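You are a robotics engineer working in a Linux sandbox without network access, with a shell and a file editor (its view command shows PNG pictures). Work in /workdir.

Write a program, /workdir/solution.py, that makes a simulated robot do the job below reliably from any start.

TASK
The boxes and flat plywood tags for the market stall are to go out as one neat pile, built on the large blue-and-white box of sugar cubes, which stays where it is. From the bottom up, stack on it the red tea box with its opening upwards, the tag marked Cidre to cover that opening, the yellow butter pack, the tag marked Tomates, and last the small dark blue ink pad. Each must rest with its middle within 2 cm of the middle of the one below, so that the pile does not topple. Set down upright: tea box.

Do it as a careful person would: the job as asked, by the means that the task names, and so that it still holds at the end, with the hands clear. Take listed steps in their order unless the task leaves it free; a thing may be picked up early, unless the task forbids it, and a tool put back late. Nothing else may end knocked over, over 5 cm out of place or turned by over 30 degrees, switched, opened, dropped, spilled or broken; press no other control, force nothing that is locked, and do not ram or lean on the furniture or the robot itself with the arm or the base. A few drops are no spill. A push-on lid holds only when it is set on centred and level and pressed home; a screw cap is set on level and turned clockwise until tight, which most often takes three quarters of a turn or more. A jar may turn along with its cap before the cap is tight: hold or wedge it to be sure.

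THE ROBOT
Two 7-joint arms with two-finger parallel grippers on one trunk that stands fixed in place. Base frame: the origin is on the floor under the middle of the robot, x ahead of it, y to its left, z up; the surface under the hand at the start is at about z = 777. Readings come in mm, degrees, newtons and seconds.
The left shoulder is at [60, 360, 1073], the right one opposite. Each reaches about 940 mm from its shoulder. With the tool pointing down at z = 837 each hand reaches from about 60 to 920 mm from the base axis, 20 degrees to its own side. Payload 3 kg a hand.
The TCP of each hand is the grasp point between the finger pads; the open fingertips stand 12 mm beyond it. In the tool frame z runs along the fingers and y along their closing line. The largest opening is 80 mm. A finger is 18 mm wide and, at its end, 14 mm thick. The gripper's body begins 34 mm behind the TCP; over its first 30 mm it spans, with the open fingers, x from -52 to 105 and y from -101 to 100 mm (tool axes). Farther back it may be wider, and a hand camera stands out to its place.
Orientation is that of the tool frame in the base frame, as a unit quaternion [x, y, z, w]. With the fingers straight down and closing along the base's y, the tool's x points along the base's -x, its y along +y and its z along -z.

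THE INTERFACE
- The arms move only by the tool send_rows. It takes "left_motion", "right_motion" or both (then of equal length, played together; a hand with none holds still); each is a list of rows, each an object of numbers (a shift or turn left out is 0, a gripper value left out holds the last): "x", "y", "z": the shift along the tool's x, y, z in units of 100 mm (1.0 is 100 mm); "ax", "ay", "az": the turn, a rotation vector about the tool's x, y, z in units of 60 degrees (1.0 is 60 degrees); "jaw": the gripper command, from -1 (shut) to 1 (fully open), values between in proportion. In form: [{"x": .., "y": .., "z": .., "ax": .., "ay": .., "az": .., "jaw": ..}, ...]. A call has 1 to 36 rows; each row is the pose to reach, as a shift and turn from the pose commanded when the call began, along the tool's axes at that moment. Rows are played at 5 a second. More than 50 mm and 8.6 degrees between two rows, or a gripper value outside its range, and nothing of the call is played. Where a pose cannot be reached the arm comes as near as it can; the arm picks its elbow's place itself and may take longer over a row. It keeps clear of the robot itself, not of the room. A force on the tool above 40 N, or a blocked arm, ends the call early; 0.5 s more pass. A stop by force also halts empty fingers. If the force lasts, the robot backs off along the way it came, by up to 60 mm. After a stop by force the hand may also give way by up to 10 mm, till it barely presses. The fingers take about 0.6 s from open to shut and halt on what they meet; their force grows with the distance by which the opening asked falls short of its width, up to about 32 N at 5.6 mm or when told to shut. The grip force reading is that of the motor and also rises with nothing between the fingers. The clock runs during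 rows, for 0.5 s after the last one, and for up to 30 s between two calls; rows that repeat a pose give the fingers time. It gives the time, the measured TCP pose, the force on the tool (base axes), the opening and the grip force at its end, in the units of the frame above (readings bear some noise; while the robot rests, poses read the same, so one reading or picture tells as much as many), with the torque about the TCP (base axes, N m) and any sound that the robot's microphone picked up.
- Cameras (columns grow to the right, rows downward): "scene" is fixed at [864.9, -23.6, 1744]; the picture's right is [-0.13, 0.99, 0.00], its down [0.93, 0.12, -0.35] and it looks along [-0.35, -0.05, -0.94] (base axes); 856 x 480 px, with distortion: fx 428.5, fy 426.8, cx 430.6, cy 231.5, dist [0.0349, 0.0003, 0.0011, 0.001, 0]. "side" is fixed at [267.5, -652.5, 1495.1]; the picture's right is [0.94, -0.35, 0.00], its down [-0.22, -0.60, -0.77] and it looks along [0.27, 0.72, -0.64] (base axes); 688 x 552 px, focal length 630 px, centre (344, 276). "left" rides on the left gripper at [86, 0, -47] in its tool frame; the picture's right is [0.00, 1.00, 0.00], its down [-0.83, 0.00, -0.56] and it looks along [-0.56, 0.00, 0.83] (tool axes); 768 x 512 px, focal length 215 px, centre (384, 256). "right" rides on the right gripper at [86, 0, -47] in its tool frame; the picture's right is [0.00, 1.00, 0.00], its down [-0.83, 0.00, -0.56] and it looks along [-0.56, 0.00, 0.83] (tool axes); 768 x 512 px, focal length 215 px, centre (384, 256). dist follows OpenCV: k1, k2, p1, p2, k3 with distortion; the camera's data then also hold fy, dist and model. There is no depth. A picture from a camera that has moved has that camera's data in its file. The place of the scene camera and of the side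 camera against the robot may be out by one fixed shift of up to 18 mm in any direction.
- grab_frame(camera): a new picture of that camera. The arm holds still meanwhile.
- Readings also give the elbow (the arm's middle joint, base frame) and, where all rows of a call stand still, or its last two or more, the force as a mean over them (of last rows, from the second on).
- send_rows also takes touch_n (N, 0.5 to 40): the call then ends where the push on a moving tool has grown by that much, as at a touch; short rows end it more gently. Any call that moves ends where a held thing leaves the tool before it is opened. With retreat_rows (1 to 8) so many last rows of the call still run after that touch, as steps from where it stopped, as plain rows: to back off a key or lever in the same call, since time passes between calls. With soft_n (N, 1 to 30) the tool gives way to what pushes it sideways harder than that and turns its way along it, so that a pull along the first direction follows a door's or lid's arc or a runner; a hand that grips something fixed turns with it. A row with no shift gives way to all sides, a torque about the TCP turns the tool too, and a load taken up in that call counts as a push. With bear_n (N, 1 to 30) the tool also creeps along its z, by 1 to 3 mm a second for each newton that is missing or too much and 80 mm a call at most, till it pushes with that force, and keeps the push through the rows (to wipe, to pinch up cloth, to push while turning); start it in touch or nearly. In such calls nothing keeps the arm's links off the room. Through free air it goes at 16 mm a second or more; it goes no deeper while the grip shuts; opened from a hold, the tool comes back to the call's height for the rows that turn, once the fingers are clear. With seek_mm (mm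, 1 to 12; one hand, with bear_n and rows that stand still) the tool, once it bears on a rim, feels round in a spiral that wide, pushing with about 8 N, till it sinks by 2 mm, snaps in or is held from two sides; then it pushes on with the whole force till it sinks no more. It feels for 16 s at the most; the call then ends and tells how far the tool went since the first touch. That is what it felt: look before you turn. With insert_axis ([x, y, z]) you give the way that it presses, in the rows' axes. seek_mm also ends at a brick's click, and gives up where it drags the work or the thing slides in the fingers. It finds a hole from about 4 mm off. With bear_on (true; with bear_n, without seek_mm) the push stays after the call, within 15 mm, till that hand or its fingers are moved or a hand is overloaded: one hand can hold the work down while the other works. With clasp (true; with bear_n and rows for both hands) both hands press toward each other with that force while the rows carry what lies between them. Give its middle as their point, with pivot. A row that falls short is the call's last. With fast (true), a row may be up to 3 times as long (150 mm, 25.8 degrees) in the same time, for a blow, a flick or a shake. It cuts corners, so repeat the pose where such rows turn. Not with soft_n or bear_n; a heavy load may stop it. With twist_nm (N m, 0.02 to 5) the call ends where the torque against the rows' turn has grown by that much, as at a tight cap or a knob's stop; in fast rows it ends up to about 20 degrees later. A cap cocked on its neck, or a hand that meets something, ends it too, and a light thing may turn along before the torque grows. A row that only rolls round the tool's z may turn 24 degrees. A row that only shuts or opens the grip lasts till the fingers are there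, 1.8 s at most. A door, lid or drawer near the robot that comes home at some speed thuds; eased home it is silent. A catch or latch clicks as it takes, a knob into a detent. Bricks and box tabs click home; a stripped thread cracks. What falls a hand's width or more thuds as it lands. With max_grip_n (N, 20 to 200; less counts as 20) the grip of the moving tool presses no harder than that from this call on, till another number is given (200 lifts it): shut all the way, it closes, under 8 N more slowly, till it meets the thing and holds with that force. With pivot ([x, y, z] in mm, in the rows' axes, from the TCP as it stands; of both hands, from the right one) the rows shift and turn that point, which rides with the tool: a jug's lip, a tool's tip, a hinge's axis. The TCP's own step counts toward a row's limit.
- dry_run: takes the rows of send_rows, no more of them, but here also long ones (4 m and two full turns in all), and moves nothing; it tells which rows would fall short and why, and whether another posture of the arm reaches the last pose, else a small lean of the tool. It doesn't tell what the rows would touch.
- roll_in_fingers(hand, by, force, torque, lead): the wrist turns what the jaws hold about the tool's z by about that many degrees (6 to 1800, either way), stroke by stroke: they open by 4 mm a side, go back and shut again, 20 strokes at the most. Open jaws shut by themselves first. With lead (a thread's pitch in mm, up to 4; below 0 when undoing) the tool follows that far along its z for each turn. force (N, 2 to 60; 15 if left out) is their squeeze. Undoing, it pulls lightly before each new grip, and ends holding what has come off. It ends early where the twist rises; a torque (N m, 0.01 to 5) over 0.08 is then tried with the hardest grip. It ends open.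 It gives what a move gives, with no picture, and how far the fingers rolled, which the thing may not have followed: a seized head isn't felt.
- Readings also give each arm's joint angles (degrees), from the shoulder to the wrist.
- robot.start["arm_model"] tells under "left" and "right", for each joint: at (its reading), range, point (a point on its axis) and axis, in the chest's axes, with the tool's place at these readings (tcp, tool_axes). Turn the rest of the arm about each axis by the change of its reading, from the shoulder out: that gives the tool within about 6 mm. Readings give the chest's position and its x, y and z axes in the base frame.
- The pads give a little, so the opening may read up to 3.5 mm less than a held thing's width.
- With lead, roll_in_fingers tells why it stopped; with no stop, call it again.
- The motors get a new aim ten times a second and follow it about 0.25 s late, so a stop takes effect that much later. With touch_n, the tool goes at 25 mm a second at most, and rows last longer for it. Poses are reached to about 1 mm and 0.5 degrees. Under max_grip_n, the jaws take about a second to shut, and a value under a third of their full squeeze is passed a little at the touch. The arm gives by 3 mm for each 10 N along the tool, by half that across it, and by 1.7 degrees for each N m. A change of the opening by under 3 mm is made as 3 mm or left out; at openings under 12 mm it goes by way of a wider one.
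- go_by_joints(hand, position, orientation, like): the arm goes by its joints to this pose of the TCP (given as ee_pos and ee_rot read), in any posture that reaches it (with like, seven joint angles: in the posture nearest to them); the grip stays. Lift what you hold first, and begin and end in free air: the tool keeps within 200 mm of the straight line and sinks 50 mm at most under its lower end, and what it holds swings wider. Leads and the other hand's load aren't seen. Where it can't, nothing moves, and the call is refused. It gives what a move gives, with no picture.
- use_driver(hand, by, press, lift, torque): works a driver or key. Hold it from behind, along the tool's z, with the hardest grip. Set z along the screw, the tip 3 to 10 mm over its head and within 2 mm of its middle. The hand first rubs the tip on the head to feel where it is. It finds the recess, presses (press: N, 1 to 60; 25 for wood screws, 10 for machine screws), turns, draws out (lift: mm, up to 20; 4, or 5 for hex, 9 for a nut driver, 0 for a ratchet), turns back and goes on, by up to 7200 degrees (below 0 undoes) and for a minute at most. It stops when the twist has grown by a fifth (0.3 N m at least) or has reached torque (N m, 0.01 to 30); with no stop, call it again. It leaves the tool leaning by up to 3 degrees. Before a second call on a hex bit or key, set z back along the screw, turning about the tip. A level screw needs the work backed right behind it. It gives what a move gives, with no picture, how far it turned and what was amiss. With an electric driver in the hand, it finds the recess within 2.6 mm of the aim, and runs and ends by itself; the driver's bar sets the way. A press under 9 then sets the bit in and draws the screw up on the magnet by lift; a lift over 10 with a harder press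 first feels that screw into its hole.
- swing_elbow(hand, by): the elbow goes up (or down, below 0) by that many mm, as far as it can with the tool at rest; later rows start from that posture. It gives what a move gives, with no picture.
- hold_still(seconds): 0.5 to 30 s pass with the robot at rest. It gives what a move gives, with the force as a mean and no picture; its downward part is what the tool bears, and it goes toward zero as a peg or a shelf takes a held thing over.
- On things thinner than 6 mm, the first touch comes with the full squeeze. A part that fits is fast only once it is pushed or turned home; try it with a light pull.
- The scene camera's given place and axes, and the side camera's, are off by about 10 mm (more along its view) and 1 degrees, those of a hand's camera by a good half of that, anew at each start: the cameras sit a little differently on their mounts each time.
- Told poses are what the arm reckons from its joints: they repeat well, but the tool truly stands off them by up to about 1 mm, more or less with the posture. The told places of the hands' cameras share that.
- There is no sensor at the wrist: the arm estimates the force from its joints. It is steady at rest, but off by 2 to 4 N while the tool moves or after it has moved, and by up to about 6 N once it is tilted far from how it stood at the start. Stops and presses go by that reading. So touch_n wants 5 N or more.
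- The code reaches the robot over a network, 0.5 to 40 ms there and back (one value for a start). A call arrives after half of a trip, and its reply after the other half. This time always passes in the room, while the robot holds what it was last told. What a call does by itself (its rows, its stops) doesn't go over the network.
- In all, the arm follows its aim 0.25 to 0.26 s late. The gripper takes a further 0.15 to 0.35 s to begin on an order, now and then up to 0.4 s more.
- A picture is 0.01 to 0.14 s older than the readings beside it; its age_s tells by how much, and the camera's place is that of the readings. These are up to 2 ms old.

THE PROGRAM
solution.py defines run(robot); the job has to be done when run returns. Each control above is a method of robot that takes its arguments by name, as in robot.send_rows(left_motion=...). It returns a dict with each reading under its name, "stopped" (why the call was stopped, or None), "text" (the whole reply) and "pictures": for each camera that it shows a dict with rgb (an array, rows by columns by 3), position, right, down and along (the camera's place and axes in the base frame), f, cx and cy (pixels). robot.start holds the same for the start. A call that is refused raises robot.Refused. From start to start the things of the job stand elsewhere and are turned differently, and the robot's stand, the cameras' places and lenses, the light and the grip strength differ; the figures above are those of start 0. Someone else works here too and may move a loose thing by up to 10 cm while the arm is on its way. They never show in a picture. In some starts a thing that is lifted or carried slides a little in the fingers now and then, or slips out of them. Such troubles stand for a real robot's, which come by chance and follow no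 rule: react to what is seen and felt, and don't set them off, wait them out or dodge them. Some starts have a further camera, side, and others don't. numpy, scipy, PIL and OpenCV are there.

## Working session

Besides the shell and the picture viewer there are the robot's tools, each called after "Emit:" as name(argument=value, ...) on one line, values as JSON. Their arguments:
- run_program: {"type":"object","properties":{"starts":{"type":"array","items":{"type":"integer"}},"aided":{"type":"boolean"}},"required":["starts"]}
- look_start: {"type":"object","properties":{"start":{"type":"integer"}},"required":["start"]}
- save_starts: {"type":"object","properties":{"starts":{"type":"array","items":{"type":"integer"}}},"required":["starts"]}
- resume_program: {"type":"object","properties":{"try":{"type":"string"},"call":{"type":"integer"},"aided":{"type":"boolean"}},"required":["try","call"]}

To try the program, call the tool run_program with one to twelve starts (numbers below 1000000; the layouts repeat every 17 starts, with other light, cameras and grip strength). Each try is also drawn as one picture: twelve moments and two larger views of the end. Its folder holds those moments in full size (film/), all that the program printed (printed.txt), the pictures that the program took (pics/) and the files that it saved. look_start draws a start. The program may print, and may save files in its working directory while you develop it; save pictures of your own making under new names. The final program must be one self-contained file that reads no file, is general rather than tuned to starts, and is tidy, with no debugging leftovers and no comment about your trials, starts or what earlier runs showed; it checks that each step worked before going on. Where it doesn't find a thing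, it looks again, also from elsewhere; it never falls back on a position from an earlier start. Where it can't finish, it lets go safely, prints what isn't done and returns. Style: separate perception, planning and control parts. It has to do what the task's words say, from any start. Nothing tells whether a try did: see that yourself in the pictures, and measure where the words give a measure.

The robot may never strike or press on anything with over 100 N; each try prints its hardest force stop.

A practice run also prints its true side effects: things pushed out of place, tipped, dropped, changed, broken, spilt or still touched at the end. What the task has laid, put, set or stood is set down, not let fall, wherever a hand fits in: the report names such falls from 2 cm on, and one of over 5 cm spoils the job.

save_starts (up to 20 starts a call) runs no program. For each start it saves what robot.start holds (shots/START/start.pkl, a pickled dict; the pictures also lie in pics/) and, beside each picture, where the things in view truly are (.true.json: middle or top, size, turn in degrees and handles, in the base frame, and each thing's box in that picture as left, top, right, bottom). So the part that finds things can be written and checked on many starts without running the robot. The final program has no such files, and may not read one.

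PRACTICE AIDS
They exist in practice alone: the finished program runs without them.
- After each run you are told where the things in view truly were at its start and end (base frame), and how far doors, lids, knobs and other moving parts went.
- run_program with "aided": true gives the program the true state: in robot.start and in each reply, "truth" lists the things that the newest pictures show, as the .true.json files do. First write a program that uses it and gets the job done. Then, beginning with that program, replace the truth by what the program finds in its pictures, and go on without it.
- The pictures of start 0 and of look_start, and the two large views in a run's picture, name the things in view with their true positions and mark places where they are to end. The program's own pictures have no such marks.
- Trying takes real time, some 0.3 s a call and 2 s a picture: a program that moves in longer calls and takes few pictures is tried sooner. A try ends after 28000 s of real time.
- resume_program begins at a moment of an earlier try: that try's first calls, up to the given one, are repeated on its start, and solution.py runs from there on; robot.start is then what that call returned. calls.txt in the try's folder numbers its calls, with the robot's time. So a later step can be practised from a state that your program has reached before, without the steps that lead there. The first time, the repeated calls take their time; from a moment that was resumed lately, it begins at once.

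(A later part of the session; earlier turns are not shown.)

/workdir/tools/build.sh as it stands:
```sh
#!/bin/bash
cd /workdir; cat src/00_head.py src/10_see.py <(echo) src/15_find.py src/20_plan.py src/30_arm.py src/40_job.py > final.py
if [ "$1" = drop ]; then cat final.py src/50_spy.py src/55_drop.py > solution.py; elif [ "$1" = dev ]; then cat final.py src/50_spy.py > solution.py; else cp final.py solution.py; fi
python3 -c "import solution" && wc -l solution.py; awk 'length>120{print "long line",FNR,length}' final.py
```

View /tmp/lay.png

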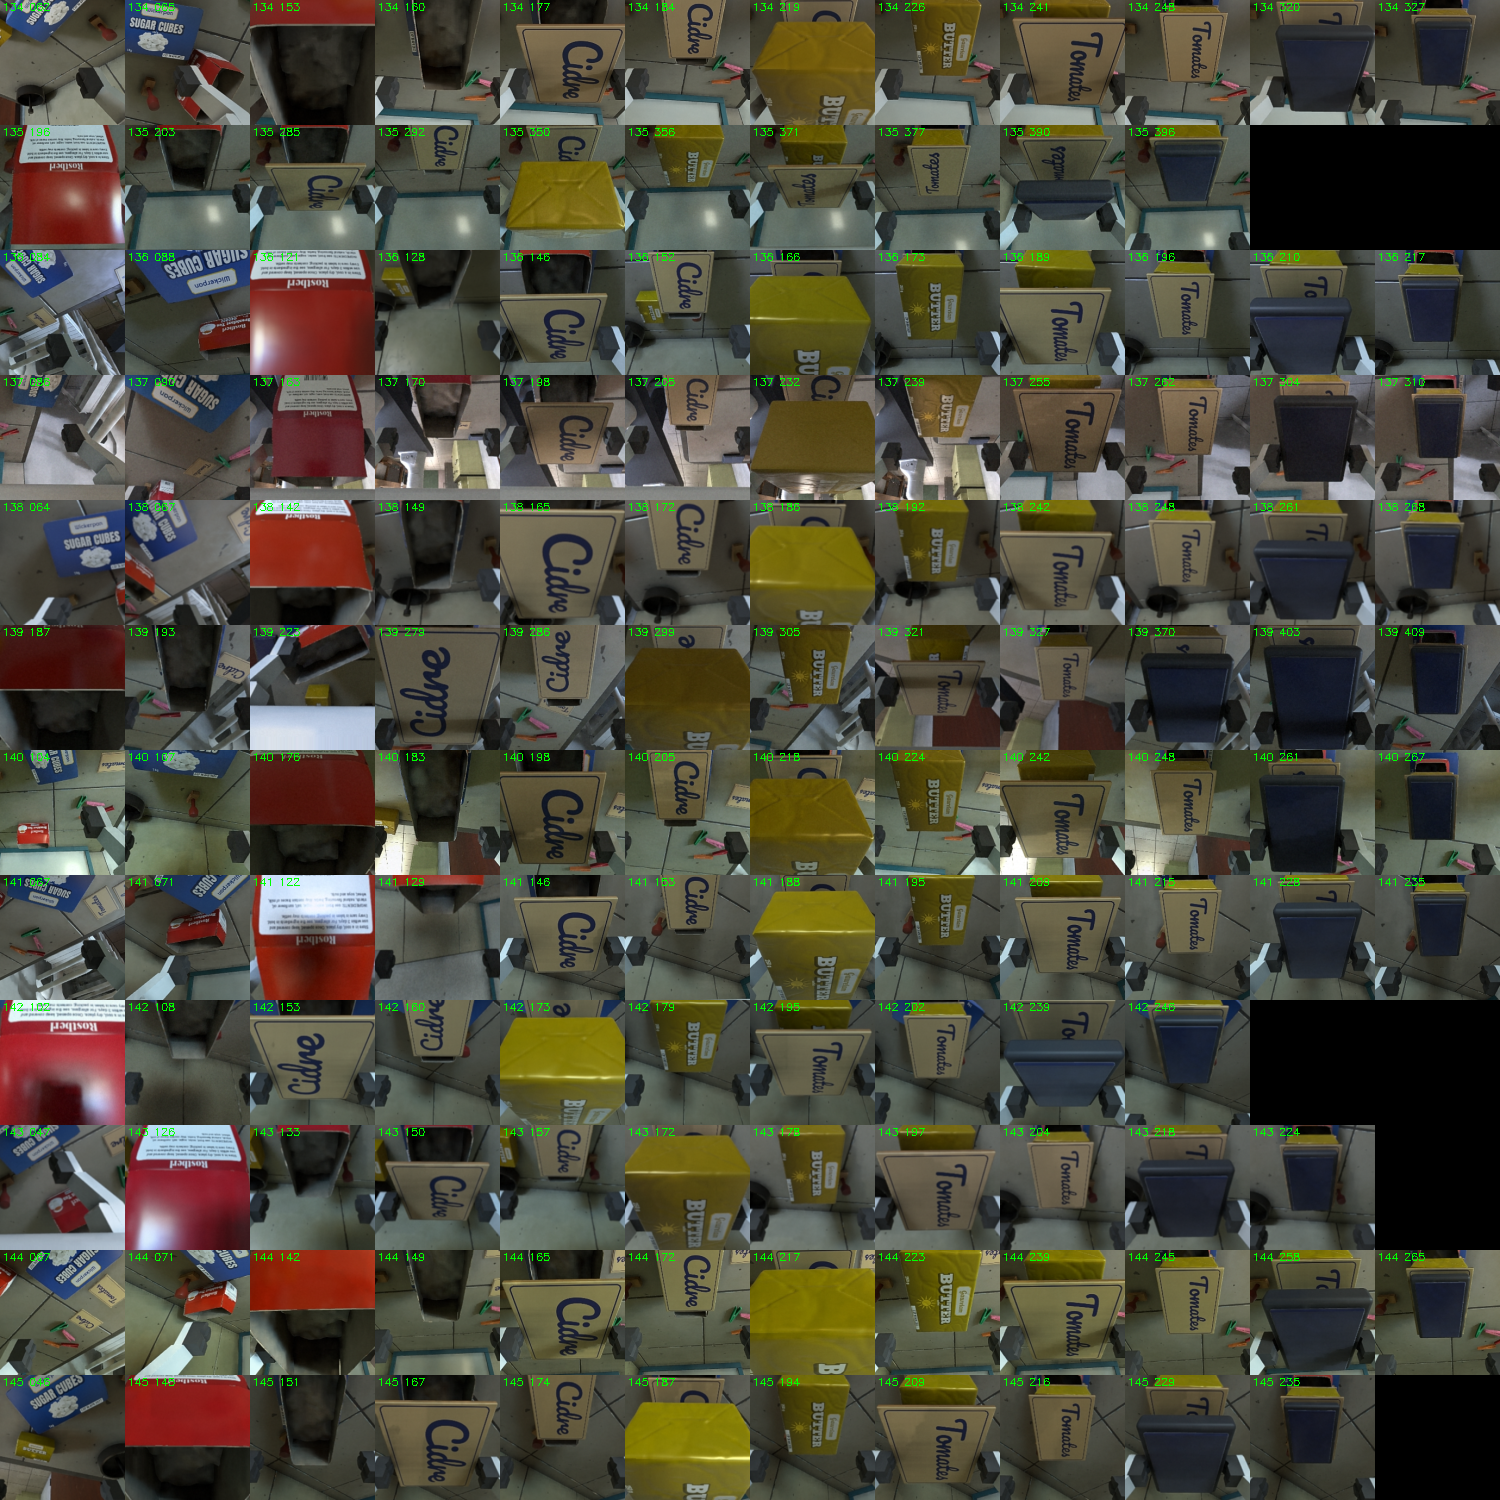

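```bash
cd /workdir && cat src/30_arm.py
```

```text
# ---------------------------------------------------------------------------
# Control
# ---------------------------------------------------------------------------

MAX_ROWS, ROW_TURN = 36, 8.0
GRIP_LIMIT, GRIP_PER_MM = 20, 2.4
TOUCH_GIVE = 1.3
MOST_MOVES = 40

# The force (N) with which a thing is held at its middle, and 30 mm off it, where it tends to swing.
GRIP_FORCES = {TEA: (12, 19), CIDRE: (13, 13), BUTTER: (9, 14), TOMATES: (13, 13), INK: (13, 13)}


def interpolate(start, waypoints, step):
    """Evenly paced poses along the waypoints, at most step and ROW_TURN apart."""
    poses = [start, *waypoints]
    gaps = np.array([pose_gap(a, b) for a, b in zip(poses, poses[1:])])
    marks = np.concatenate([[0], np.cumsum(np.max(gaps / (step, ROW_TURN), axis=1) + 1e-6)])
    stations = np.interp(np.linspace(0, marks[-1], int(marks[-1]) + 2)[1:-1], marks, range(len(poses)))
    return [blend(poses[int(station)], poses[int(station) + 1], station % 1) for station in stations] + poses[-1:]


class Arm:
    """Moves one hand, and keeps its latest readings and what it holds (in the tool frame)."""

    def __init__(self, robot, side):
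        self.robot, self.side = robot, side
        model = robot.start["arm_model"][side]
        shoulder = np.add(robot.start["chest position"], model["point"][0])
        self.reach = Reach(side, shoulder, tuple(model["range"][-1]))
        self._read(robot.start)
        self.aim, self.asked_opening, self.asked_force, self.load = self.pose, self.opening, 0.0, None
        self.camera = Camera(np.eye(4), np.ones(3))

    def view_in(self, reply):
        return View(reply["pictures"][self.side], self.camera, self.pose, self.opening)

    def look(self):
        return self.view_in(self.robot.grab_frame(camera=self.side))

    def remoteness(self, place):
        from_shoulder, from_hand = np.linalg.norm([self.reach.shoulder[:2], self.aim[:2, 3]] - place[:2], axis=1)
        return from_shoulder + from_hand / 3

    def _read(self, reply):
        self.pose = make_pose(reply[f"{self.side}_ee_pos"], Rotation.from_quat(reply[f"{self.side}_ee_rot"]))
        self.opening, self.grip_force = reply[f"{self.side}_grip_width"], reply[f"{self.side}_grip_force"]
        self.elbow = reply[f"{self.side}_elbow"]

    def _row(self, pose):
        change = np.linalg.inv(self.aim) @ pose
        turn = Rotation.from_matrix(change[:3, :3]).as_rotvec(degrees=True)
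        return dict(zip(("x", "y", "z", "ax", "ay", "az"), map(float, (*change[:3, 3] / 100, *turn / 60))))

    def _play(self, poses, opening=None, **options):
        """Send poses as rows; tells why the arm stopped early, or None."""
        jaw = {} if opening is None else {"jaw": float(2 * opening / FULL_OPENING - 1)}
        while poses:
            batch = list(itertools.takewhile(lambda pose: pose_gap(self.aim, pose)[1] < 170, poses[:MAX_ROWS]))
            rows = [{**self._row(pose), **jaw} for pose in batch]
            try:
                reply = self.robot.send_rows(**{f"{self.side}_motion": rows}, **options)
            except self.robot.Refused as refusal:
                raise Setback(str(refusal)) from refusal
            self._read(reply)
            distance, angle = pose_gap(self.pose, batch[-1])
            followed = not reply["stopped"] and distance < 1.5 and angle < 1
            self.aim = batch[-1] if followed else self.pose
            if reply["stopped"]:
                return reply["stopped"]
            if distance > 6 or angle > 3:
                raise Setback(f"the {self.side} hand fell short by {distance:.0f} mm")
            poses = poses[len(batch):]
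            if poses and not followed:
                poses = [batch[-1], *poses]
        return None

    def can_follow(self, waypoints):
        every = -(-len(waypoints) // MAX_ROWS)
        rows = [self._row(pose) for pose in waypoints[::-1][::every][::-1]]
        try:
            return "fall short" not in self.robot.dry_run(**{f"{self.side}_motion": rows})["text"]
        except self.robot.Refused:
            return False

    def move(self, waypoints, step=40.0, opening=None, **options):
        stop = self._play(interpolate(self.aim, waypoints, step), opening, **options)
        if stop:
            raise Collision(stop) if "force" in stop else Setback(stop)

    def feel_toward(self, pose, step, force=5):
        """Go toward a pose until something is touched; tells whether it was."""
        stop = self._play(interpolate(self.aim, [pose], step), touch_n=force)
        if stop and self.load is not None and "force" not in stop:
            raise Setback(stop)
        return stop is not None

    def descend(self, pose):
        if self.feel_toward(pose, 5, force=7):
            raise Setback("the hand met something on its way down")

    def skim(self, gap):
        """From a touch of the counter, lift the fingertips just clear of it."""
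        height = self.pose[2, 3] + gap
        for _ in range(6):
            error = height - self.pose[2, 3]
            if abs(error) < 0.45:
                return
            self._play([raised(self.aim, np.clip(error, -0.7, 0.7))])

    def rise(self, height, step=20.0):
        self.move([self.reach.within(raised(self.aim, height))], step)

    def lift_elbow(self):
        """Swing the elbow up if it has come to stand out toward the other arm."""
        if OUTWARD[self.side] * (self.reach.shoulder[1] - self.elbow[1]) > 130:
            with contextlib.suppress(self.robot.Refused):
                self._read(self.robot.swing_elbow(hand=self.side, by=200))
                self.aim = self.pose

    def set_opening(self, opening):
        self.asked_opening = min(opening, FULL_OPENING)
        self._play([self.aim] * 2, self.asked_opening, max_grip_n=GRIP_LIMIT)

    def grip(self, thing, force):
        """Close the fingers on a thing, which lines it up between them."""
        turn = level_pose((0, 0, 0), wrap(tool_angles(self.pose)[0] - thing.yaw, 180))
        held = np.linalg.inv(self.pose) @ shifted(turn @ shifted(thing.pose, -thing.centre), thing.centre)
        held[1, 3] = 0
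        self.load, self.asked_force = thing.at(held), force
        self.set_opening(thing.levelled().size[1] - 2)
        self.squeeze()

    def squeeze(self):
        """Narrow the opening, step by step, until the fingers press the load as hard as asked, or as they can."""
        while self.grip_force < self.asked_force - 1.5 and self.asked_opening > self.opening - 10:
            if self.asked_opening < self.load.size[1] - 20:
                raise Setback("there is nothing between the fingers")
            self.set_opening(self.asked_opening - min((self.asked_force - self.grip_force) / GRIP_PER_MM, 4.5))

    @property
    def held(self):
        return self.load.at(self.pose @ self.load.pose)

    def holds(self):
        self._read(self.robot.hold_still(seconds=1.0))
        return self.grip_force > 2

    def lower(self, pose):
        """Bring the load down until it rests; tells how far above this pose the tool then is.

        A thin load gives way in the fingers before its touch is felt, so it goes by height.
        """
        self.move([raised(pose, max(self.aim[2, 3] - pose[2, 3], 10))], step=10)
        if self.feel_toward(raised(pose, 8), 4):
            self.rise(2)
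        held = self.held.settled()
        sinking = held.centre[2] - held.bottom - held.size[2] / 2
        if is_thin(held):
            self.feel_toward(raised(pose, -sinking - 3), 1.3)
        elif not self.feel_toward(raised(pose, -sinking - 16), 1.3):
            raise Setback("there is nothing to set it down on")
        return self.pose[2, 3] - pose[2, 3]

    def withdraw(self):
        """Let go of the load, if there is one, and rise."""
        if self.load is not None:
            self.set_opening(max(opening_for(self.load), self.opening + 8))
            self.load = None
        self.rise(HOVER)
```

```bash
cd /workdir && tools/build.sh dev && awk '{printf "%s:%s%s ", $1,$2,substr($4,1,1)}' runs/025_start142/calls.txt; cat tools/sum.sh
```

```text
2173 solution.py
1:2.6s 2:2.7d 3:4.2s 4:4.2g 5:4.3d 6:6.6s 7:6.6g 8:6.7d 9:9.0s 10:9.0g 11:9.1d 12:11.4s 13:11.4g 14:11.5d 15:13.8s 16:13.8g 17:16.6s 18:16.6d 19:19.9s 20:19.9g 21:20.0d 22:23.0s 23:23.1g 24:23.1d 25:25.5s 26:25.6g 27:25.6d 28:27.9s 29:27.9g 30:28.0d 31:30.3s 32:30.4g 33:60.4d 34:62.1s 35:62.1g 36:62.1d 37:64.5s 38:64.5g 39:64.5d 40:66.9s 41:66.9g 42:66.9d 43:69.3s 44:69.3g 45:69.3d 46:71.7s 47:71.7g 48:76.6s 49:76.7d 50:79.2s 51:79.2g 52:79.3d 53:81.6s 54:81.6g 55:81.7d 56:84.1s 57:84.2g 58:84.2d 59:86.5s 60:86.6g 61:86.6d 62:89.0s 63:89.0g 64:108.6d 65:110.5s 66:112.7s 67:112.7g 68:114.1s 69:116.8s 70:119.3s 71:120.0s 72:121.4s 73:122.9s 74:122.9g 75:143.8d 76:146.9s 77:149.8s 78:149.8g 79:151.2s 80:153.9s 81:153.9g 82:155.7s 83:157.3s 84:158.5s 85:159.6s 86:159.6g 87:162.5s 88:162.6g 89:163.4s 90:165.5s 91:167.5s 92:168.8s 93:170.1s 94:170.2g 95:201.3s 96:201.3d 97:205.6s 98:207.8s 99:207.8g 100:209.2s 101:211.9s 102:212.0g 103:213.6s 104:214.8s 105:214.9g 106:217.5s 107:217.5g 108:218.3s 109:220.4s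 110:222.8s 111:224.3s 112:225.6s 113:225.7g 114:226.0d 115:226.0d 116:226.0d 117:226.1d 118:226.1d 119:226.1d 120:226.2d 121:228.1s 122:230.2s 123:230.2g 124:231.6s 125:234.0s 126:237.1s 127:237.8s 128:238.6s 129:239.3s 130:239.3g 131:240.7s 132:241.6s 133:241.7g 134:246.1s 135:246.1g 136:246.9s 137:248.4s 138:250.7s 139:252.1s 140:253.4s 141:253.4g 142:253.7d 143:255.6s 144:257.8s 145:257.8g 146:259.2s 147:261.9s 148:261.9g 149:263.7s 150:264.8s 151:264.9g 152:267.4s 153:267.5g 154:268.3s 155:270.4s 156:272.7s 157:274.0s 158:275.4s 159:275.4g 160:275.6d 161:278.5s 162:281.4s 163:281.4g 164:282.8s 165:285.1s 166:288.4s 167:289.2s 168:289.9s 169:289.9g 170:291.3s 171:292.2s 172:292.3g 173:295.3s 174:295.3g 175:296.1s 176:297.4s 177:299.8s 178:301.1s 179:302.4s 180:302.5g 181:302.7d 182:304.6s 183:306.5s 184:306.5g 185:307.9s 186:310.6s 187:310.7g 188:312.1s 189:312.1d 190:314.8s 191:314.9g 192:314.9d 193:317.2s 194:317.3g 195:317.3d 196:319.7s 197:319.7g 198:319.8d 199:322.3s 200:322.3g 201:322.4d 202:324.7s 203:324.7g 204:325.7d 205:328.1s 206:330.2s 207:330.2g 208:331.6s 209:334.3s 210:334.4g 211:336.4s 212:337.5s 213:337.5g 214:341.3s 215:341.3g 216:342.8s 217:344.3s 218:347.1s 219:348.4s 220:349.7s 221:349.7g 222:353.8s #!/bin/bash
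cd /workdir; tools/keep.sh
for d in runs/$1_start*; do echo "== ${d#runs/} plans: $(grep '^PLAN' $d/printed.txt | awk '{printf "%s%s ", substr($3=="tag"?$4:$3,1,3), $5=="STACK"?"":"/"$5}')"; grep 'Setback\|BIGERR\|MOVED\|dry\|CRASH\|crack\|NO PLAN\|Not stacked\|Stopping\|not found' $d/printed.txt | sed 's/; the commanded.*//; s/stopped in row//; s/Setback with the/SB/' | cut -c1-140 | head -${2:-12}; done
```

Emit:
run_program(starts=[142], aided=true)

```text
start 142: the program ran to its end; ended at 394 s after 250 calls; force stops 0; side effects: none; picture: runs/026_start142/film.png
truly, at the start (base frame, mm): tea box middle [740.0, 121.0, 810.0], turned -42.0 degrees; sugar box middle [789.0, -92.0, 798.0], turned -130.0 degrees; plywood crate tag middle [570.0, -2.0, 773.0], turned -42.0 degrees; butter pack middle [664.0, -156.0, 791.0], turned -42.0 degrees; plywood crate tag middle [627.0, 77.0, 773.0], turned -42.0 degrees; ink pad middle [534.0, -58.0, 778.0], turned -42.0 degrees; clothes peg jaw middle [787.0, 303.0, 776.0], turned to -0.0 degrees (shut 0.0, open 17.0)
truly, at the end (base frame, mm): tea box middle [792.0, -93.0, 864.0], turned 4.0 degrees; sugar box middle [789.0, -92.0, 798.0], turned -130.0 degrees; plywood crate tag middle [793.0, -93.0, 904.0], turned 5.0 degrees; butter pack middle [792.0, -92.0, 926.0], turned 5.0 degrees; plywood crate tag middle [793.0, -91.0, 947.0], turned 5.0 degrees; ink pad middle [794.0, -91.0, 956.0], turned 5.0 degrees; brown door handle middle [746.0, -592.0, 1043.0], turned to -0.0 degrees (shut 0.0, open 35.0)
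truly, parts that move: clothes peg jaw turns from 0 (shut) to 17 (open) degrees: -0 at the start, -0 to -0 on the way, -0 at the end; brown door handle turns from 0 (shut) to 35 (open) degrees: -0 at the start, -0 to -0 on the way, -0 at the end; clothes peg jaw turns from 0 (shut) to 17 (open) degrees: -0 at the start, -0 to -0 on the way, -0 at the end; clothes peg jaw turns from 0 (shut) to 17 (open) degrees: -0 at the start, -0 to -0 on the way, -0 at the end; clothes peg jaw turns from 0 (shut) to 17 (open) degrees: -0 at the start, -0 to -0 on the way, -0 at the end; clothes peg jaw turns from 0 (shut) to 17 (open) degrees: -0 at the start, -0 to -0 on the way, -0 at the end; brown door turns from 0 (shut) to 92 (open) degrees: 0 at the start, 0 to 0 on the way, 0 at the end
```

```bash
cd /workdir && cat > solution.py <<'EOF'
def run(robot):
    s=robot.start
    print({k:s[k] for k in s if k=='stopped' or 'force' in k or 'ee_pos' in k or 'width' in k})
EOF
```

```text
(no output)
```

Emit:
resume_program(try="025_start142", call=138)

```text
start 142: the program ran to its end; ended at 251 s after 0 calls; force stops 1, the hardest at 40 N; side effects: crate tag is still touched; picture: runs/027_start142/film.png
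truly, at the start (base frame, mm): tea box middle [740.0, 121.0, 810.0], turned -42.0 degrees; sugar box middle [789.0, -92.0, 798.0], turned -130.0 degrees; plywood crate tag middle [570.0, -2.0, 773.0], turned -42.0 degrees; butter pack middle [664.0, -156.0, 791.0], turned -42.0 degrees; plywood crate tag middle [627.0, 77.0, 773.0], turned -42.0 degrees; ink pad middle [534.0, -58.0, 778.0], turned -42.0 degrees; clothes peg jaw middle [787.0, 303.0, 776.0], turned to -0.0 degrees (shut 0.0, open 17.0)
truly, at the end (base frame, mm): tea box middle [790.0, -93.0, 864.0], turned -9.0 degrees; sugar box middle [789.0, -92.0, 798.0], turned -130.0 degrees; plywood crate tag middle [790.0, -93.0, 904.0], turned 171.0 degrees; butter pack middle [640.0, -231.0, 791.0], turned -41.0 degrees; plywood crate tag middle [627.0, 77.0, 773.0], turned -42.0 degrees; ink pad middle [564.0, -86.0, 778.0], turned -42.0 degrees; date stamp middle [922.0, -50.0, 807.0], turned -42.0 degrees; ashtray middle [880.0, -349.0, 815.0], turned -42.0 degrees; clothes peg jaw middle [823.0, 253.0, 776.0], turned to -0.0 degrees (shut 0.0, open 17.0); clothes peg middle [818.0, 261.0, 776.0], turned 33.0 degrees; clothes peg jaw middle [787.0, 303.0, 776.0], turned to -0.0 degrees (shut 0.0, open 17.0); clothes peg middle [795.0, 306.0, 776.0], turned -62.0 degrees
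truly, parts that move: clothes peg jaw turns from 0 (shut) to 17 (open) degrees: -0 at the start, -0 to -0 on the way, -0 at the end; brown door handle turns from 0 (shut) to 35 (open) degrees: -0 at the start, -0 to -0 on the way, -0 at the end; clothes peg jaw turns from 0 (shut) to 17 (open) degrees: -0 at the start, -0 to -0 on the way, -0 at the end; clothes peg jaw turns from 0 (shut) to 17 (open) degrees: -0 at the start, -0 to -0 on the way, -0 at the end; clothes peg jaw turns from 0 (shut) to 17 (open) degrees: -0 at the start, -0 to -0 on the way, -0 at the end; clothes peg jaw turns from 0 (shut) to 17 (open) degrees: -0 at the start, -0 to -0 on the way, -0 at the end
{'stopped': None, 'left_ee_pos': [408.9, 359.4, 1133.2], 'left_wrist_force': [-0.5, 1.3, -0.8], 'left_grip_width': 79.7, 'left_grip_force': 0.0, 'right_ee_pos': [797.5, -94.2, 914.7], 'right_wrist_force': [0.3, 0.8, 4.6], 'right_grip_width': 69.2, 'right_grip_force': 18.8}
```

Emit:
resume_program(try="025_start142", call=91)

```text
start 142: the program ran to its end; ended at 168 s after 0 calls; force stops 1, the hardest at 40 N; side effects: shelf tea box is still touched; picture: runs/028_start142/film.png
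truly, at the start (base frame, mm): tea box middle [740.0, 121.0, 810.0], turned -42.0 degrees; sugar box middle [789.0, -92.0, 798.0], turned -130.0 degrees; plywood crate tag middle [570.0, -2.0, 773.0], turned -42.0 degrees; butter pack middle [664.0, -156.0, 791.0], turned -42.0 degrees; plywood crate tag middle [627.0, 77.0, 773.0], turned -42.0 degrees; ink pad middle [534.0, -58.0, 778.0], turned -42.0 degrees; clothes peg jaw middle [787.0, 303.0, 776.0], turned to -0.0 degrees (shut 0.0, open 17.0)
truly, at the end (base frame, mm): tea box middle [790.0, -93.0, 864.0], turned -10.0 degrees; sugar box middle [789.0, -92.0, 798.0], turned -130.0 degrees; plywood crate tag middle [570.0, -2.0, 773.0], turned -42.0 degrees; butter pack middle [664.0, -156.0, 791.0], turned -42.0 degrees; plywood crate tag middle [627.0, 77.0, 773.0], turned -42.0 degrees; ink pad middle [564.0, -86.0, 778.0], turned -42.0 degrees; date stamp middle [922.0, -50.0, 807.0], turned -42.0 degrees; ashtray middle [880.0, -349.0, 815.0], turned -42.0 degrees; clothes peg jaw middle [823.0, 253.0, 776.0], turned to -0.0 degrees (shut 0.0, open 17.0); clothes peg middle [818.0, 261.0, 776.0], turned 33.0 degrees; sink light switch middle [883.0, -406.0, 1112.0], turned to -0.0 degrees (shut 0.0, open 50.0); clothes peg jaw middle [787.0, 303.0, 776.0], turned to -0.0 degrees (shut 0.0, open 17.0); clothes peg middle [795.0, 306.0, 776.0], turned -62.0 degrees; brown door handle middle [746.0, -592.0, 1043.0], turned to -0.0 degrees (shut 0.0, open 35.0)
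truly, parts that move: clothes peg jaw turns from 0 (shut) to 17 (open) degrees: -0 at the start, -0 to -0 on the way, -0 at the end; brown door handle turns from 0 (shut) to 35 (open) degrees: -0 at the start, -0 to -0 on the way, -0 at the end; clothes peg jaw turns from 0 (shut) to 17 (open) degrees: -0 at the start, -0 to -0 on the way, -0 at the end; clothes peg jaw turns from 0 (shut) to 17 (open) degrees: -0 at the start, -0 to -0 on the way, -0 at the end; clothes peg jaw turns from 0 (shut) to 17 (open) degrees: -0 at the start, -0 to -0 on the way, -0 at the end; clothes peg jaw turns from 0 (shut) to 17 (open) degrees: -0 at the start, -0 to -0 on the way, -0 at the end; sink light switch turns from 0 (shut) to 50 (open) degrees: -0 at the start, -0 to -0 on the way, -0 at the end
{'stopped': "stopped in row 7 (left hand): the force on the tool changed by as much as was asked; the commanded pose now lies on the row's line, as far along as the tool got", 'left_ee_pos': [779.1, -91.5, 890.9], 'left_wrist_force': [0.9, 0.5, -1.3], 'left_grip_width': 59.6, 'left_grip_force': 19.7, 'right_ee_pos': [409.9, -359.8, 1133.6], 'right_wrist_force': [-1.1, 0.9, -0.9], 'right_grip_width': 79.9, 'right_grip_force': 0.0}
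```

Emit:
resume_program(try="025_start142", call=70)

```text
start 142: the program ran to its end; ended at 119 s after 0 calls; force stops 0; side effects: none; picture: runs/029_start142/film.png
truly, at the start (base frame, mm): tea box middle [740.0, 121.0, 810.0], turned -42.0 degrees; sugar box middle [789.0, -92.0, 798.0], turned -130.0 degrees; plywood crate tag middle [570.0, -2.0, 773.0], turned -42.0 degrees; butter pack middle [664.0, -156.0, 791.0], turned -42.0 degrees; plywood crate tag middle [627.0, 77.0, 773.0], turned -42.0 degrees; ink pad middle [534.0, -58.0, 778.0], turned -42.0 degrees; clothes peg jaw middle [787.0, 303.0, 776.0], turned to -0.0 degrees (shut 0.0, open 17.0)
truly, at the end (base frame, mm): tea box middle [740.0, 121.0, 810.0], turned -42.0 degrees; sugar box middle [789.0, -92.0, 798.0], turned -130.0 degrees; plywood crate tag middle [570.0, -2.0, 773.0], turned -42.0 degrees; butter pack middle [664.0, -156.0, 791.0], turned -42.0 degrees; plywood crate tag middle [627.0, 77.0, 773.0], turned -42.0 degrees; ink pad middle [564.0, -86.0, 778.0], turned -42.0 degrees; date stamp middle [922.0, -50.0, 807.0], turned -42.0 degrees; brown door handle middle [746.0, -592.0, 1043.0], turned to -0.0 degrees (shut 0.0, open 35.0); clothes peg jaw middle [823.0, 253.0, 776.0], turned to -0.0 degrees (shut 0.0, open 17.0); clothes peg middle [818.0, 261.0, 776.0], turned 33.0 degrees; clothes peg jaw middle [787.0, 303.0, 776.0], turned to -0.0 degrees (shut 0.0, open 17.0); clothes peg middle [795.0, 306.0, 776.0], turned -62.0 degrees
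truly, parts that move: clothes peg jaw turns from 0 (shut) to 17 (open) degrees: -0 at the start, -0 to -0 on the way, -0 at the end; brown door handle turns from 0 (shut) to 35 (open) degrees: -0 at the start, -0 to -0 on the way, -0 at the end; clothes peg jaw turns from 0 (shut) to 17 (open) degrees: -0 at the start, -0 to -0 on the way, -0 at the end; clothes peg jaw turns from 0 (shut) to 17 (open) degrees: -0 at the start, -0 to -0 on the way, -0 at the end; clothes peg jaw turns from 0 (shut) to 17 (open) degrees: -0 at the start, -0 to -0 on the way, -0 at the end; clothes peg jaw turns from 0 (shut) to 17 (open) degrees: -0 at the start, -0 to -0 on the way, -0 at the end
{'stopped': None, 'left_ee_pos': [524.0, -49.9, 790.8], 'left_wrist_force': [0.1, 0.7, -0.2], 'left_grip_width': 24.2, 'left_grip_force': 0.0, 'right_ee_pos': [409.8, -359.8, 1133.6], 'right_wrist_force': [-0.9, 0.6, -1.2], 'right_grip_width': 79.9, 'right_grip_force': 0.0}
```

```bash
cd /workdir && grep -n -A14 '^PLAN' runs/026_start142/printed.txt | head -40 | cut -c1-190; grep -n "def is_thin" -A3 src/*.py
```

```text
47:PLAN #64 ink pad PUSH left cost 4.4 grip [58. -0. 11.] [-42.   0.] [-42.   0.] by [ 30. -27.   0.] 24 15.6s
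48-   #65 t=105.3 l n=7 [493.3, -19.6, 891.1] F=[0.8, 0.3, -0.2] w=24.2 g=0.0  
49-   #66 t=107.5 l n=8 [492.8, -20.5, 856.3] F=[0.0, 0.3, 0.8] w=24.2 g=0.1  
50-  TRACK #67 ink pad 1 sup 0.91 ov 0.79 merit 1.47 gap 3.8 0.3 at [532. -57. 780.] yaw 138 tilt 0 err [-1.6 -0.7  2. ] -0.1 ttilt 0
51-   #68 t=108.9 l n=4 [490.0, -19.0, 840.4] F=[0.1, 0.6, -0.1] w=24.2 g=0.1  
52-   #69 t=111.6 l n=11 [490.1, -19.3, 790.9] F=[0.0, 0.6, -1.3] w=24.2 g=0.0  
53-   #70 t=114.1 l n=10 [524.2, -49.2, 791.2] F=[1.1, 0.7, -0.6] w=24.2 g=0.1  
54-   #71 t=114.8 l n=1 [522.0, -47.2, 794.0] F=[1.5, 1.0, -1.2] w=24.2 g=0.1  
55-   #72 t=116.2 l n=4 [522.3, -47.9, 858.6] F=[0.5, 0.7, -0.3] w=24.2 g=0.1  
56-   #73 t=117.7 l n=2 [522.3, -47.7, 858.7] F=[0.4, 0.8, -0.3] w=79.9 g=0.0  
57-  TRACK #74 ink pad 1 sup 0.90 ov 0.79 merit 1.46 gap 3.0 0.1 at [563. -84. 780.] yaw 138 tilt 0 err [-1.3 -0.2  2. ] 0.1 ttilt 0
58:PLAN #75 tea box STACK left cost 13.5 grip [11. -0. 25.] [-41.  24.] [ 5. 24.] by [  50. -215.   52.] 80 18.8s
59-   #76 t=139.3 l n=9 [732.1, 129.8, 936.9] F=[-0.6, 0.2, -0.3] w=79.9 g=0.0  
60-   #77 t=141.4 l n=8 [732.6, 128.9, 901.9] F=[0.8, 0.0, 0.4] w=79.9 g=0.0  
61-  TRACK #78 tea box 1 sup 0.89 ov 0.82 merit 1.46 gap 0.5 0.2 at [740. 122. 811.] yaw 139 tilt 0 err [-0.4  0.8  1.3] 1.1 ttilt 0
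62-   #79 t=142.8 l n=4 [731.6, 129.1, 886.9] F=[0.1, 0.3, 0.9] w=79.9 g=0.0  
63-   #80 t=145.6 l n=11 [732.0, 129.4, 836.2] F=[1.0, 1.0, -1.2] w=79.9 g=0.0  
64-  CONFIRM tea box sup 0.61 ov 0.80 merit 1.18 gap 5.9 6.3 at [738. 117. 811.] yaw 133 tilt 0 err [ 1.  -4.9  1.3] -5.2 ttilt 0
65-   #82 t=147.2 l n=2 [731.8, 129.0, 836.5] F=[0.9, 0.8, -1.3] w=61.3 g=25.8 stopped in row 2 (left hand): the held thing left the tool; the comman 
66-   #83 t=148.3 l n=3 [731.9, 129.3, 879.4] F=[0.5, 0.0, -1.4] w=65.0 g=0.1  
67-   #84 t=149.4 l n=2 [731.9, 129.3, 879.7] F=[0.3, 0.2, -1.0] w=59.9 g=0.1  
68-   #85 t=150.8 l n=2 [731.9, 129.3, 879.7] F=[0.6, 0.2, -1.1] w=55.9 g=0.0  
69-   #86 t=151.9 l n=2 [731.9, 129.3, 879.7] F=[0.7, 0.4, -1.3] w=51.0 g=0.0  
70-   #87 t=153.2 l n=2 [731.9, 129.3, 879.7] F=[0.5, 0.1, -1.3] w=46.9 g=0.1  
71-   #88 t=154.5 l n=2 [731.9, 129.3, 879.7] F=[0.6, 0.2, -1.2] w=41.9 g=0.0  
72-Setback with the tea box: there is nothing between the fingers
--
85:PLAN #107 tea box STACK left cost 13.9 grip [22.  0. 25.] [-41.  24.] [ 5. 24.] by [  50. -215.   52.] 80 19.5s
86-   #108 t=192.6 l n=4 [723.6, 136.8, 937.2] F=[1.1, 0.2, -0.5] w=79.9 g=0.1  
87-   #109 t=194.7 l n=8 [724.0, 137.0, 901.5] F=[-0.4, 0.1, -0.2] w=79.9 g=0.1  
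88-  TRACK #110 tea box 1 sup 0.85 ov 0.79 merit 1.40 gap 0.4 0.2 at [741. 123. 811.] yaw 139 tilt 0 err [-0.5  0.9  1.3] 1.0 ttilt 0
89-   #111 t=196.1 l n=4 [724.0, 137.2, 886.3] F=[0.9, 0.3, 0.7] w=79.9 g=0.0  
90-   #112 t=198.8 l n=11 [724.0, 137.7, 836.2] F=[0.2, 0.8, 0.3] w=79.9 g=0.0  
91-  CONFIRM tea box sup 0.51 ov 0.83 merit 1.09 gap 5.1 4.9 at [738. 119. 811.] yaw 134 tilt 0 err [ 0.3 -4.2  1.3] -4.0 ttilt 0
92-   #114 t=200.5 l n=2 [724.0, 137.8, 836.2] F=[0.2, 0.9, 0.4] w=66.4 g=0.0  
93-   #115 t=201.6 l n=2 [723.8, 137.8, 837.0] F=[0.2, 1.2, 1.1] w=60.1 g=0.0  
94-   #116 t=202.9 l n=2 [723.7, 138.0, 837.0] F=[-0.3, 0.6, 4.3] w=57.8 g=14.1  
95-   #117 t=203.8 l n=2 [723.7, 137.5, 837.0] F=[-0.4, 2.1, 3.1] w=57.5 g=19.4  
96-   #118 t=205.0 l n=3 [723.8, 137.0, 879.4] F=[0.4, 0.8, -2.5] w=57.5 g=19.4  
97-   #120 t=207.6 l n=10 [768.6, -94.7, 925.8] F=[0.4, 2.5, -2.6] w=57.5 g=19.2  
src/20_plan.py:169:def is_thin(box):
src/20_plan.py-170-    return box.size[2] < 6
src/20_plan.py-171-
src/20_plan.py-172-
```

Emit:
resume_program(try="025_start142", call=83)

```text
start 142: the program ran to its end; ended at 157 s after 0 calls; force stops 1, the hardest at 40 N; side effects: shelf tea box is still touched; picture: runs/030_start142/film.png
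truly, at the start (base frame, mm): tea box middle [740.0, 121.0, 810.0], turned -42.0 degrees; sugar box middle [789.0, -92.0, 798.0], turned -130.0 degrees; plywood crate tag middle [570.0, -2.0, 773.0], turned -42.0 degrees; butter pack middle [664.0, -156.0, 791.0], turned -42.0 degrees; plywood crate tag middle [627.0, 77.0, 773.0], turned -42.0 degrees; ink pad middle [534.0, -58.0, 778.0], turned -42.0 degrees; clothes peg jaw middle [787.0, 303.0, 776.0], turned to -0.0 degrees (shut 0.0, open 17.0)
truly, at the end (base frame, mm): tea box middle [741.0, 123.0, 810.0], turned -41.0 degrees; sugar box middle [789.0, -92.0, 798.0], turned -130.0 degrees; plywood crate tag middle [570.0, -2.0, 773.0], turned -42.0 degrees; butter pack middle [664.0, -156.0, 791.0], turned -42.0 degrees; plywood crate tag middle [627.0, 77.0, 773.0], turned -42.0 degrees; ink pad middle [564.0, -86.0, 778.0], turned -42.0 degrees; clothes peg jaw middle [823.0, 253.0, 776.0], turned to -0.0 degrees (shut 0.0, open 17.0); clothes peg middle [818.0, 261.0, 776.0], turned 33.0 degrees; clothes peg jaw middle [787.0, 303.0, 776.0], turned to -0.0 degrees (shut 0.0, open 17.0); clothes peg middle [795.0, 306.0, 776.0], turned -62.0 degrees; clothes peg jaw middle [786.0, 364.0, 776.0], turned to -0.0 degrees (shut 0.0, open 17.0); clothes peg middle [789.0, 372.0, 776.0], turned -12.0 degrees; date stamp middle [922.0, -50.0, 807.0], turned -42.0 degrees; clothes peg middle [861.0, 361.0, 776.0], turned -32.0 degrees; brown door handle middle [746.0, -592.0, 1043.0], turned to -0.0 degrees (shut 0.0, open 35.0)
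truly, parts that move: clothes peg jaw turns from 0 (shut) to 17 (open) degrees: -0 at the start, -0 to -0 on the way, -0 at the end; brown door handle turns from 0 (shut) to 35 (open) degrees: -0 at the start, -0 to -0 on the way, -0 at the end; clothes peg jaw turns from 0 (shut) to 17 (open) degrees: -0 at the start, -0 to -0 on the way, -0 at the end; clothes peg jaw turns from 0 (shut) to 17 (open) degrees: -0 at the start, -0 to -0 on the way, -0 at the end; clothes peg jaw turns from 0 (shut) to 17 (open) degrees: -0 at the start, -0 to -0 on the way, -0 at the end; clothes peg jaw turns from 0 (shut) to 17 (open) degrees: -0 at the start, -0 to -0 on the way, -0 at the end
{'stopped': None, 'left_ee_pos': [732.2, 129.6, 837.1], 'left_wrist_force': [0.7, 0.5, -0.9], 'left_mean force': [0.74, 0.55, -1.12], 'left_grip_width': 60.8, 'left_grip_force': 3.1, 'right_ee_pos': [409.8, -359.7, 1133.3], 'right_wrist_force': [-0.7, 0.6, -0.7], 'right_mean force': [-0.68, 0.59, -0.62], 'right_grip_width': 79.9, 'right_grip_force': 0.0}
```

```bash
cd /workdir && for d in runs/01[45]_start* runs/022* runs/026*; do grep -A3 'CONFIRM tea box' $d/printed.txt | grep ' n=2 ' | head -3 | sed 's/.*F=/F=/; s/stopped in row//' | cut -c1-75 | tr '\n' '|'; echo; done
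```

```text
F=[-0.2, -0.4, 0.3] w=65.2 g=7.0  |F=[-0.5, 0.0, 0.2] w=64.3 g=16.8  |F=[-0.4, -0.1, 0.2] w=64.3 g=17.0  |
F=[0.5, -0.3, 0.1] w=65.0 g=9.7  |F=[0.5, -0.6, 0.7] w=64.6 g=13.6  |F=[0.8, -0.7, 0.3] w=65.0 g=9.2  |
F=[-2.1, -0.8, -0.5] w=65.4 g=6.3  |F=[-2.4, -0.8, -0.5] w=64.0 g=17.5  |
F=[0.6, -0.3, 0.2] w=63.1 g=0.0  |F=[0.6, -0.1, -0.2] w=60.3 g=5.3  |F=[0.5, -0.3, 2.1] w=59.1 g=18.9  |
F=[-1.0, -1.6, 1.2] w=64.4 g=13.5  |
F=[-0.7, -0.8, 0.4] w=65.5 g=4.9  |F=[-0.8, -0.6, 0.4] w=64.7 g=11.5  |F=[-0.8, -1.1, -0.7] w=65.5 g=3.5  |
F=[3.6, 1.0, 5.4] w=65.3 g=8.0  |F=[3.3, 0.8, 3.3] w=64.7 g=14.3  |
F=[0.7, -0.3, 1.7] w=65.7 g=3.6  |F=[0.6, 0.3, 1.6] w=64.9 g=11.4  |F=[0.3, -0.1, 1.5] w=64.9 g=11.6  |
F=[1.3, 0.0, 1.7] w=64.1 g=0.0  |F=[1.6, 0.4, 1.7] w=60.5 g=2.8  2 (left hand): the held thing left the tool|F=[1.3, 0.3, 2.1] w=59.6 g=19.1  |
F=[0.0, 0.0, -2.3] w=65.5 g=5.0  |F=[0.2, 0.0, -2.3] w=64.4 g=16.4  |
F=[-0.1, 0.2, 0.8] w=64.8 g=7.7  |F=[0.0, 0.4, 0.8] w=64.4 g=12.5  |
F=[2.1, -0.8, -2.5] w=64.9 g=7.5  |F=[2.0, -0.6, -2.7] w=64.3 g=12.9  |F=[1.6, 1.1, -0.5] w=65.5 g=4.9  |
F=[2.1, 1.9, -2.0] w=65.5 g=7.6  |F=[2.3, 1.9, -1.9] w=64.9 g=15.0  |F=[1.5, 1.6, -2.1] w=64.9 g=15.3  |
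F=[0.2, 0.4, 0.6] w=65.2 g=8.2  |F=[0.4, 0.9, 0.5] w=64.4 g=16.1  |
F=[0.9, 0.9, 0.5] w=65.5 g=4.3  |F=[0.1, 0.2, 0.7] w=64.4 g=18.5  |
F=[0.0, 1.4, 0.1] w=64.8 g=9.8  |F=[0.0, 1.7, -0.1] w=64.7 g=11.4  |F=[0.1, 1.5, 0.0] w=64.4 g=16.3  |
F=[-0.1, 0.5, -1.1] w=62.3 g=29.0  2 (left hand): the held thing left the t|
F=[1.7, -0.6, -1.7] w=65.2 g=5.2  |F=[1.6, -0.6, -1.8] w=64.0 g=18.0  |
F=[-0.1, -2.0, 1.5] w=65.1 g=8.9  |F=[-0.8, -1.8, 1.7] w=64.8 g=12.3  |F=[0.4, -1.0, 0.2] w=65.3 g=8.2  |
F=[0.0, 1.9, -0.1] w=64.5 g=11.8  |F=[-0.8, 0.8, 0.8] w=64.5 g=11.7  |F=[-1.5, 0.5, -1.4] w=64.2 g=14.6  |
F=[0.0, -0.7, 0.4] w=65.1 g=8.7  |F=[-0.2, -1.0, 0.9] w=64.5 g=15.9  |
F=[0.8, -0.8, 1.2] w=65.0 g=9.4  |F=[0.5, -1.0, 1.1] w=64.7 g=17.5  |
F=[1.5, 2.4, 1.5] w=65.1 g=6.1  |F=[1.1, 2.2, 1.4] w=64.7 g=12.7  |
F=[-0.5, 0.1, 0.4] w=64.8 g=10.9  |F=[-0.2, -0.1, -0.4] w=64.8 g=13.6  |
F=[-0.9, -0.1, -0.5] w=65.2 g=9.5  |F=[-0.7, -0.3, -0.6] w=64.4 g=17.0  |F=[-1.3, -0.2, 1.1] w=65.2 g=8.8  |
F=[0.8, 1.4, 1.2] w=64.7 g=8.5  |F=[0.9, 1.5, 1.0] w=64.0 g=17.6  |F=[3.0, 2.0, 0.7] w=63.6 g=0.1  |
F=[0.9, 0.8, -1.3] w=61.3 g=25.8  2 (left hand): the held thing left the to|F=[0.3, 0.2, -1.0] w=59.9 g=0.1  |F=[0.2, 0.9, 0.4] w=66.4 g=0.0  |
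```

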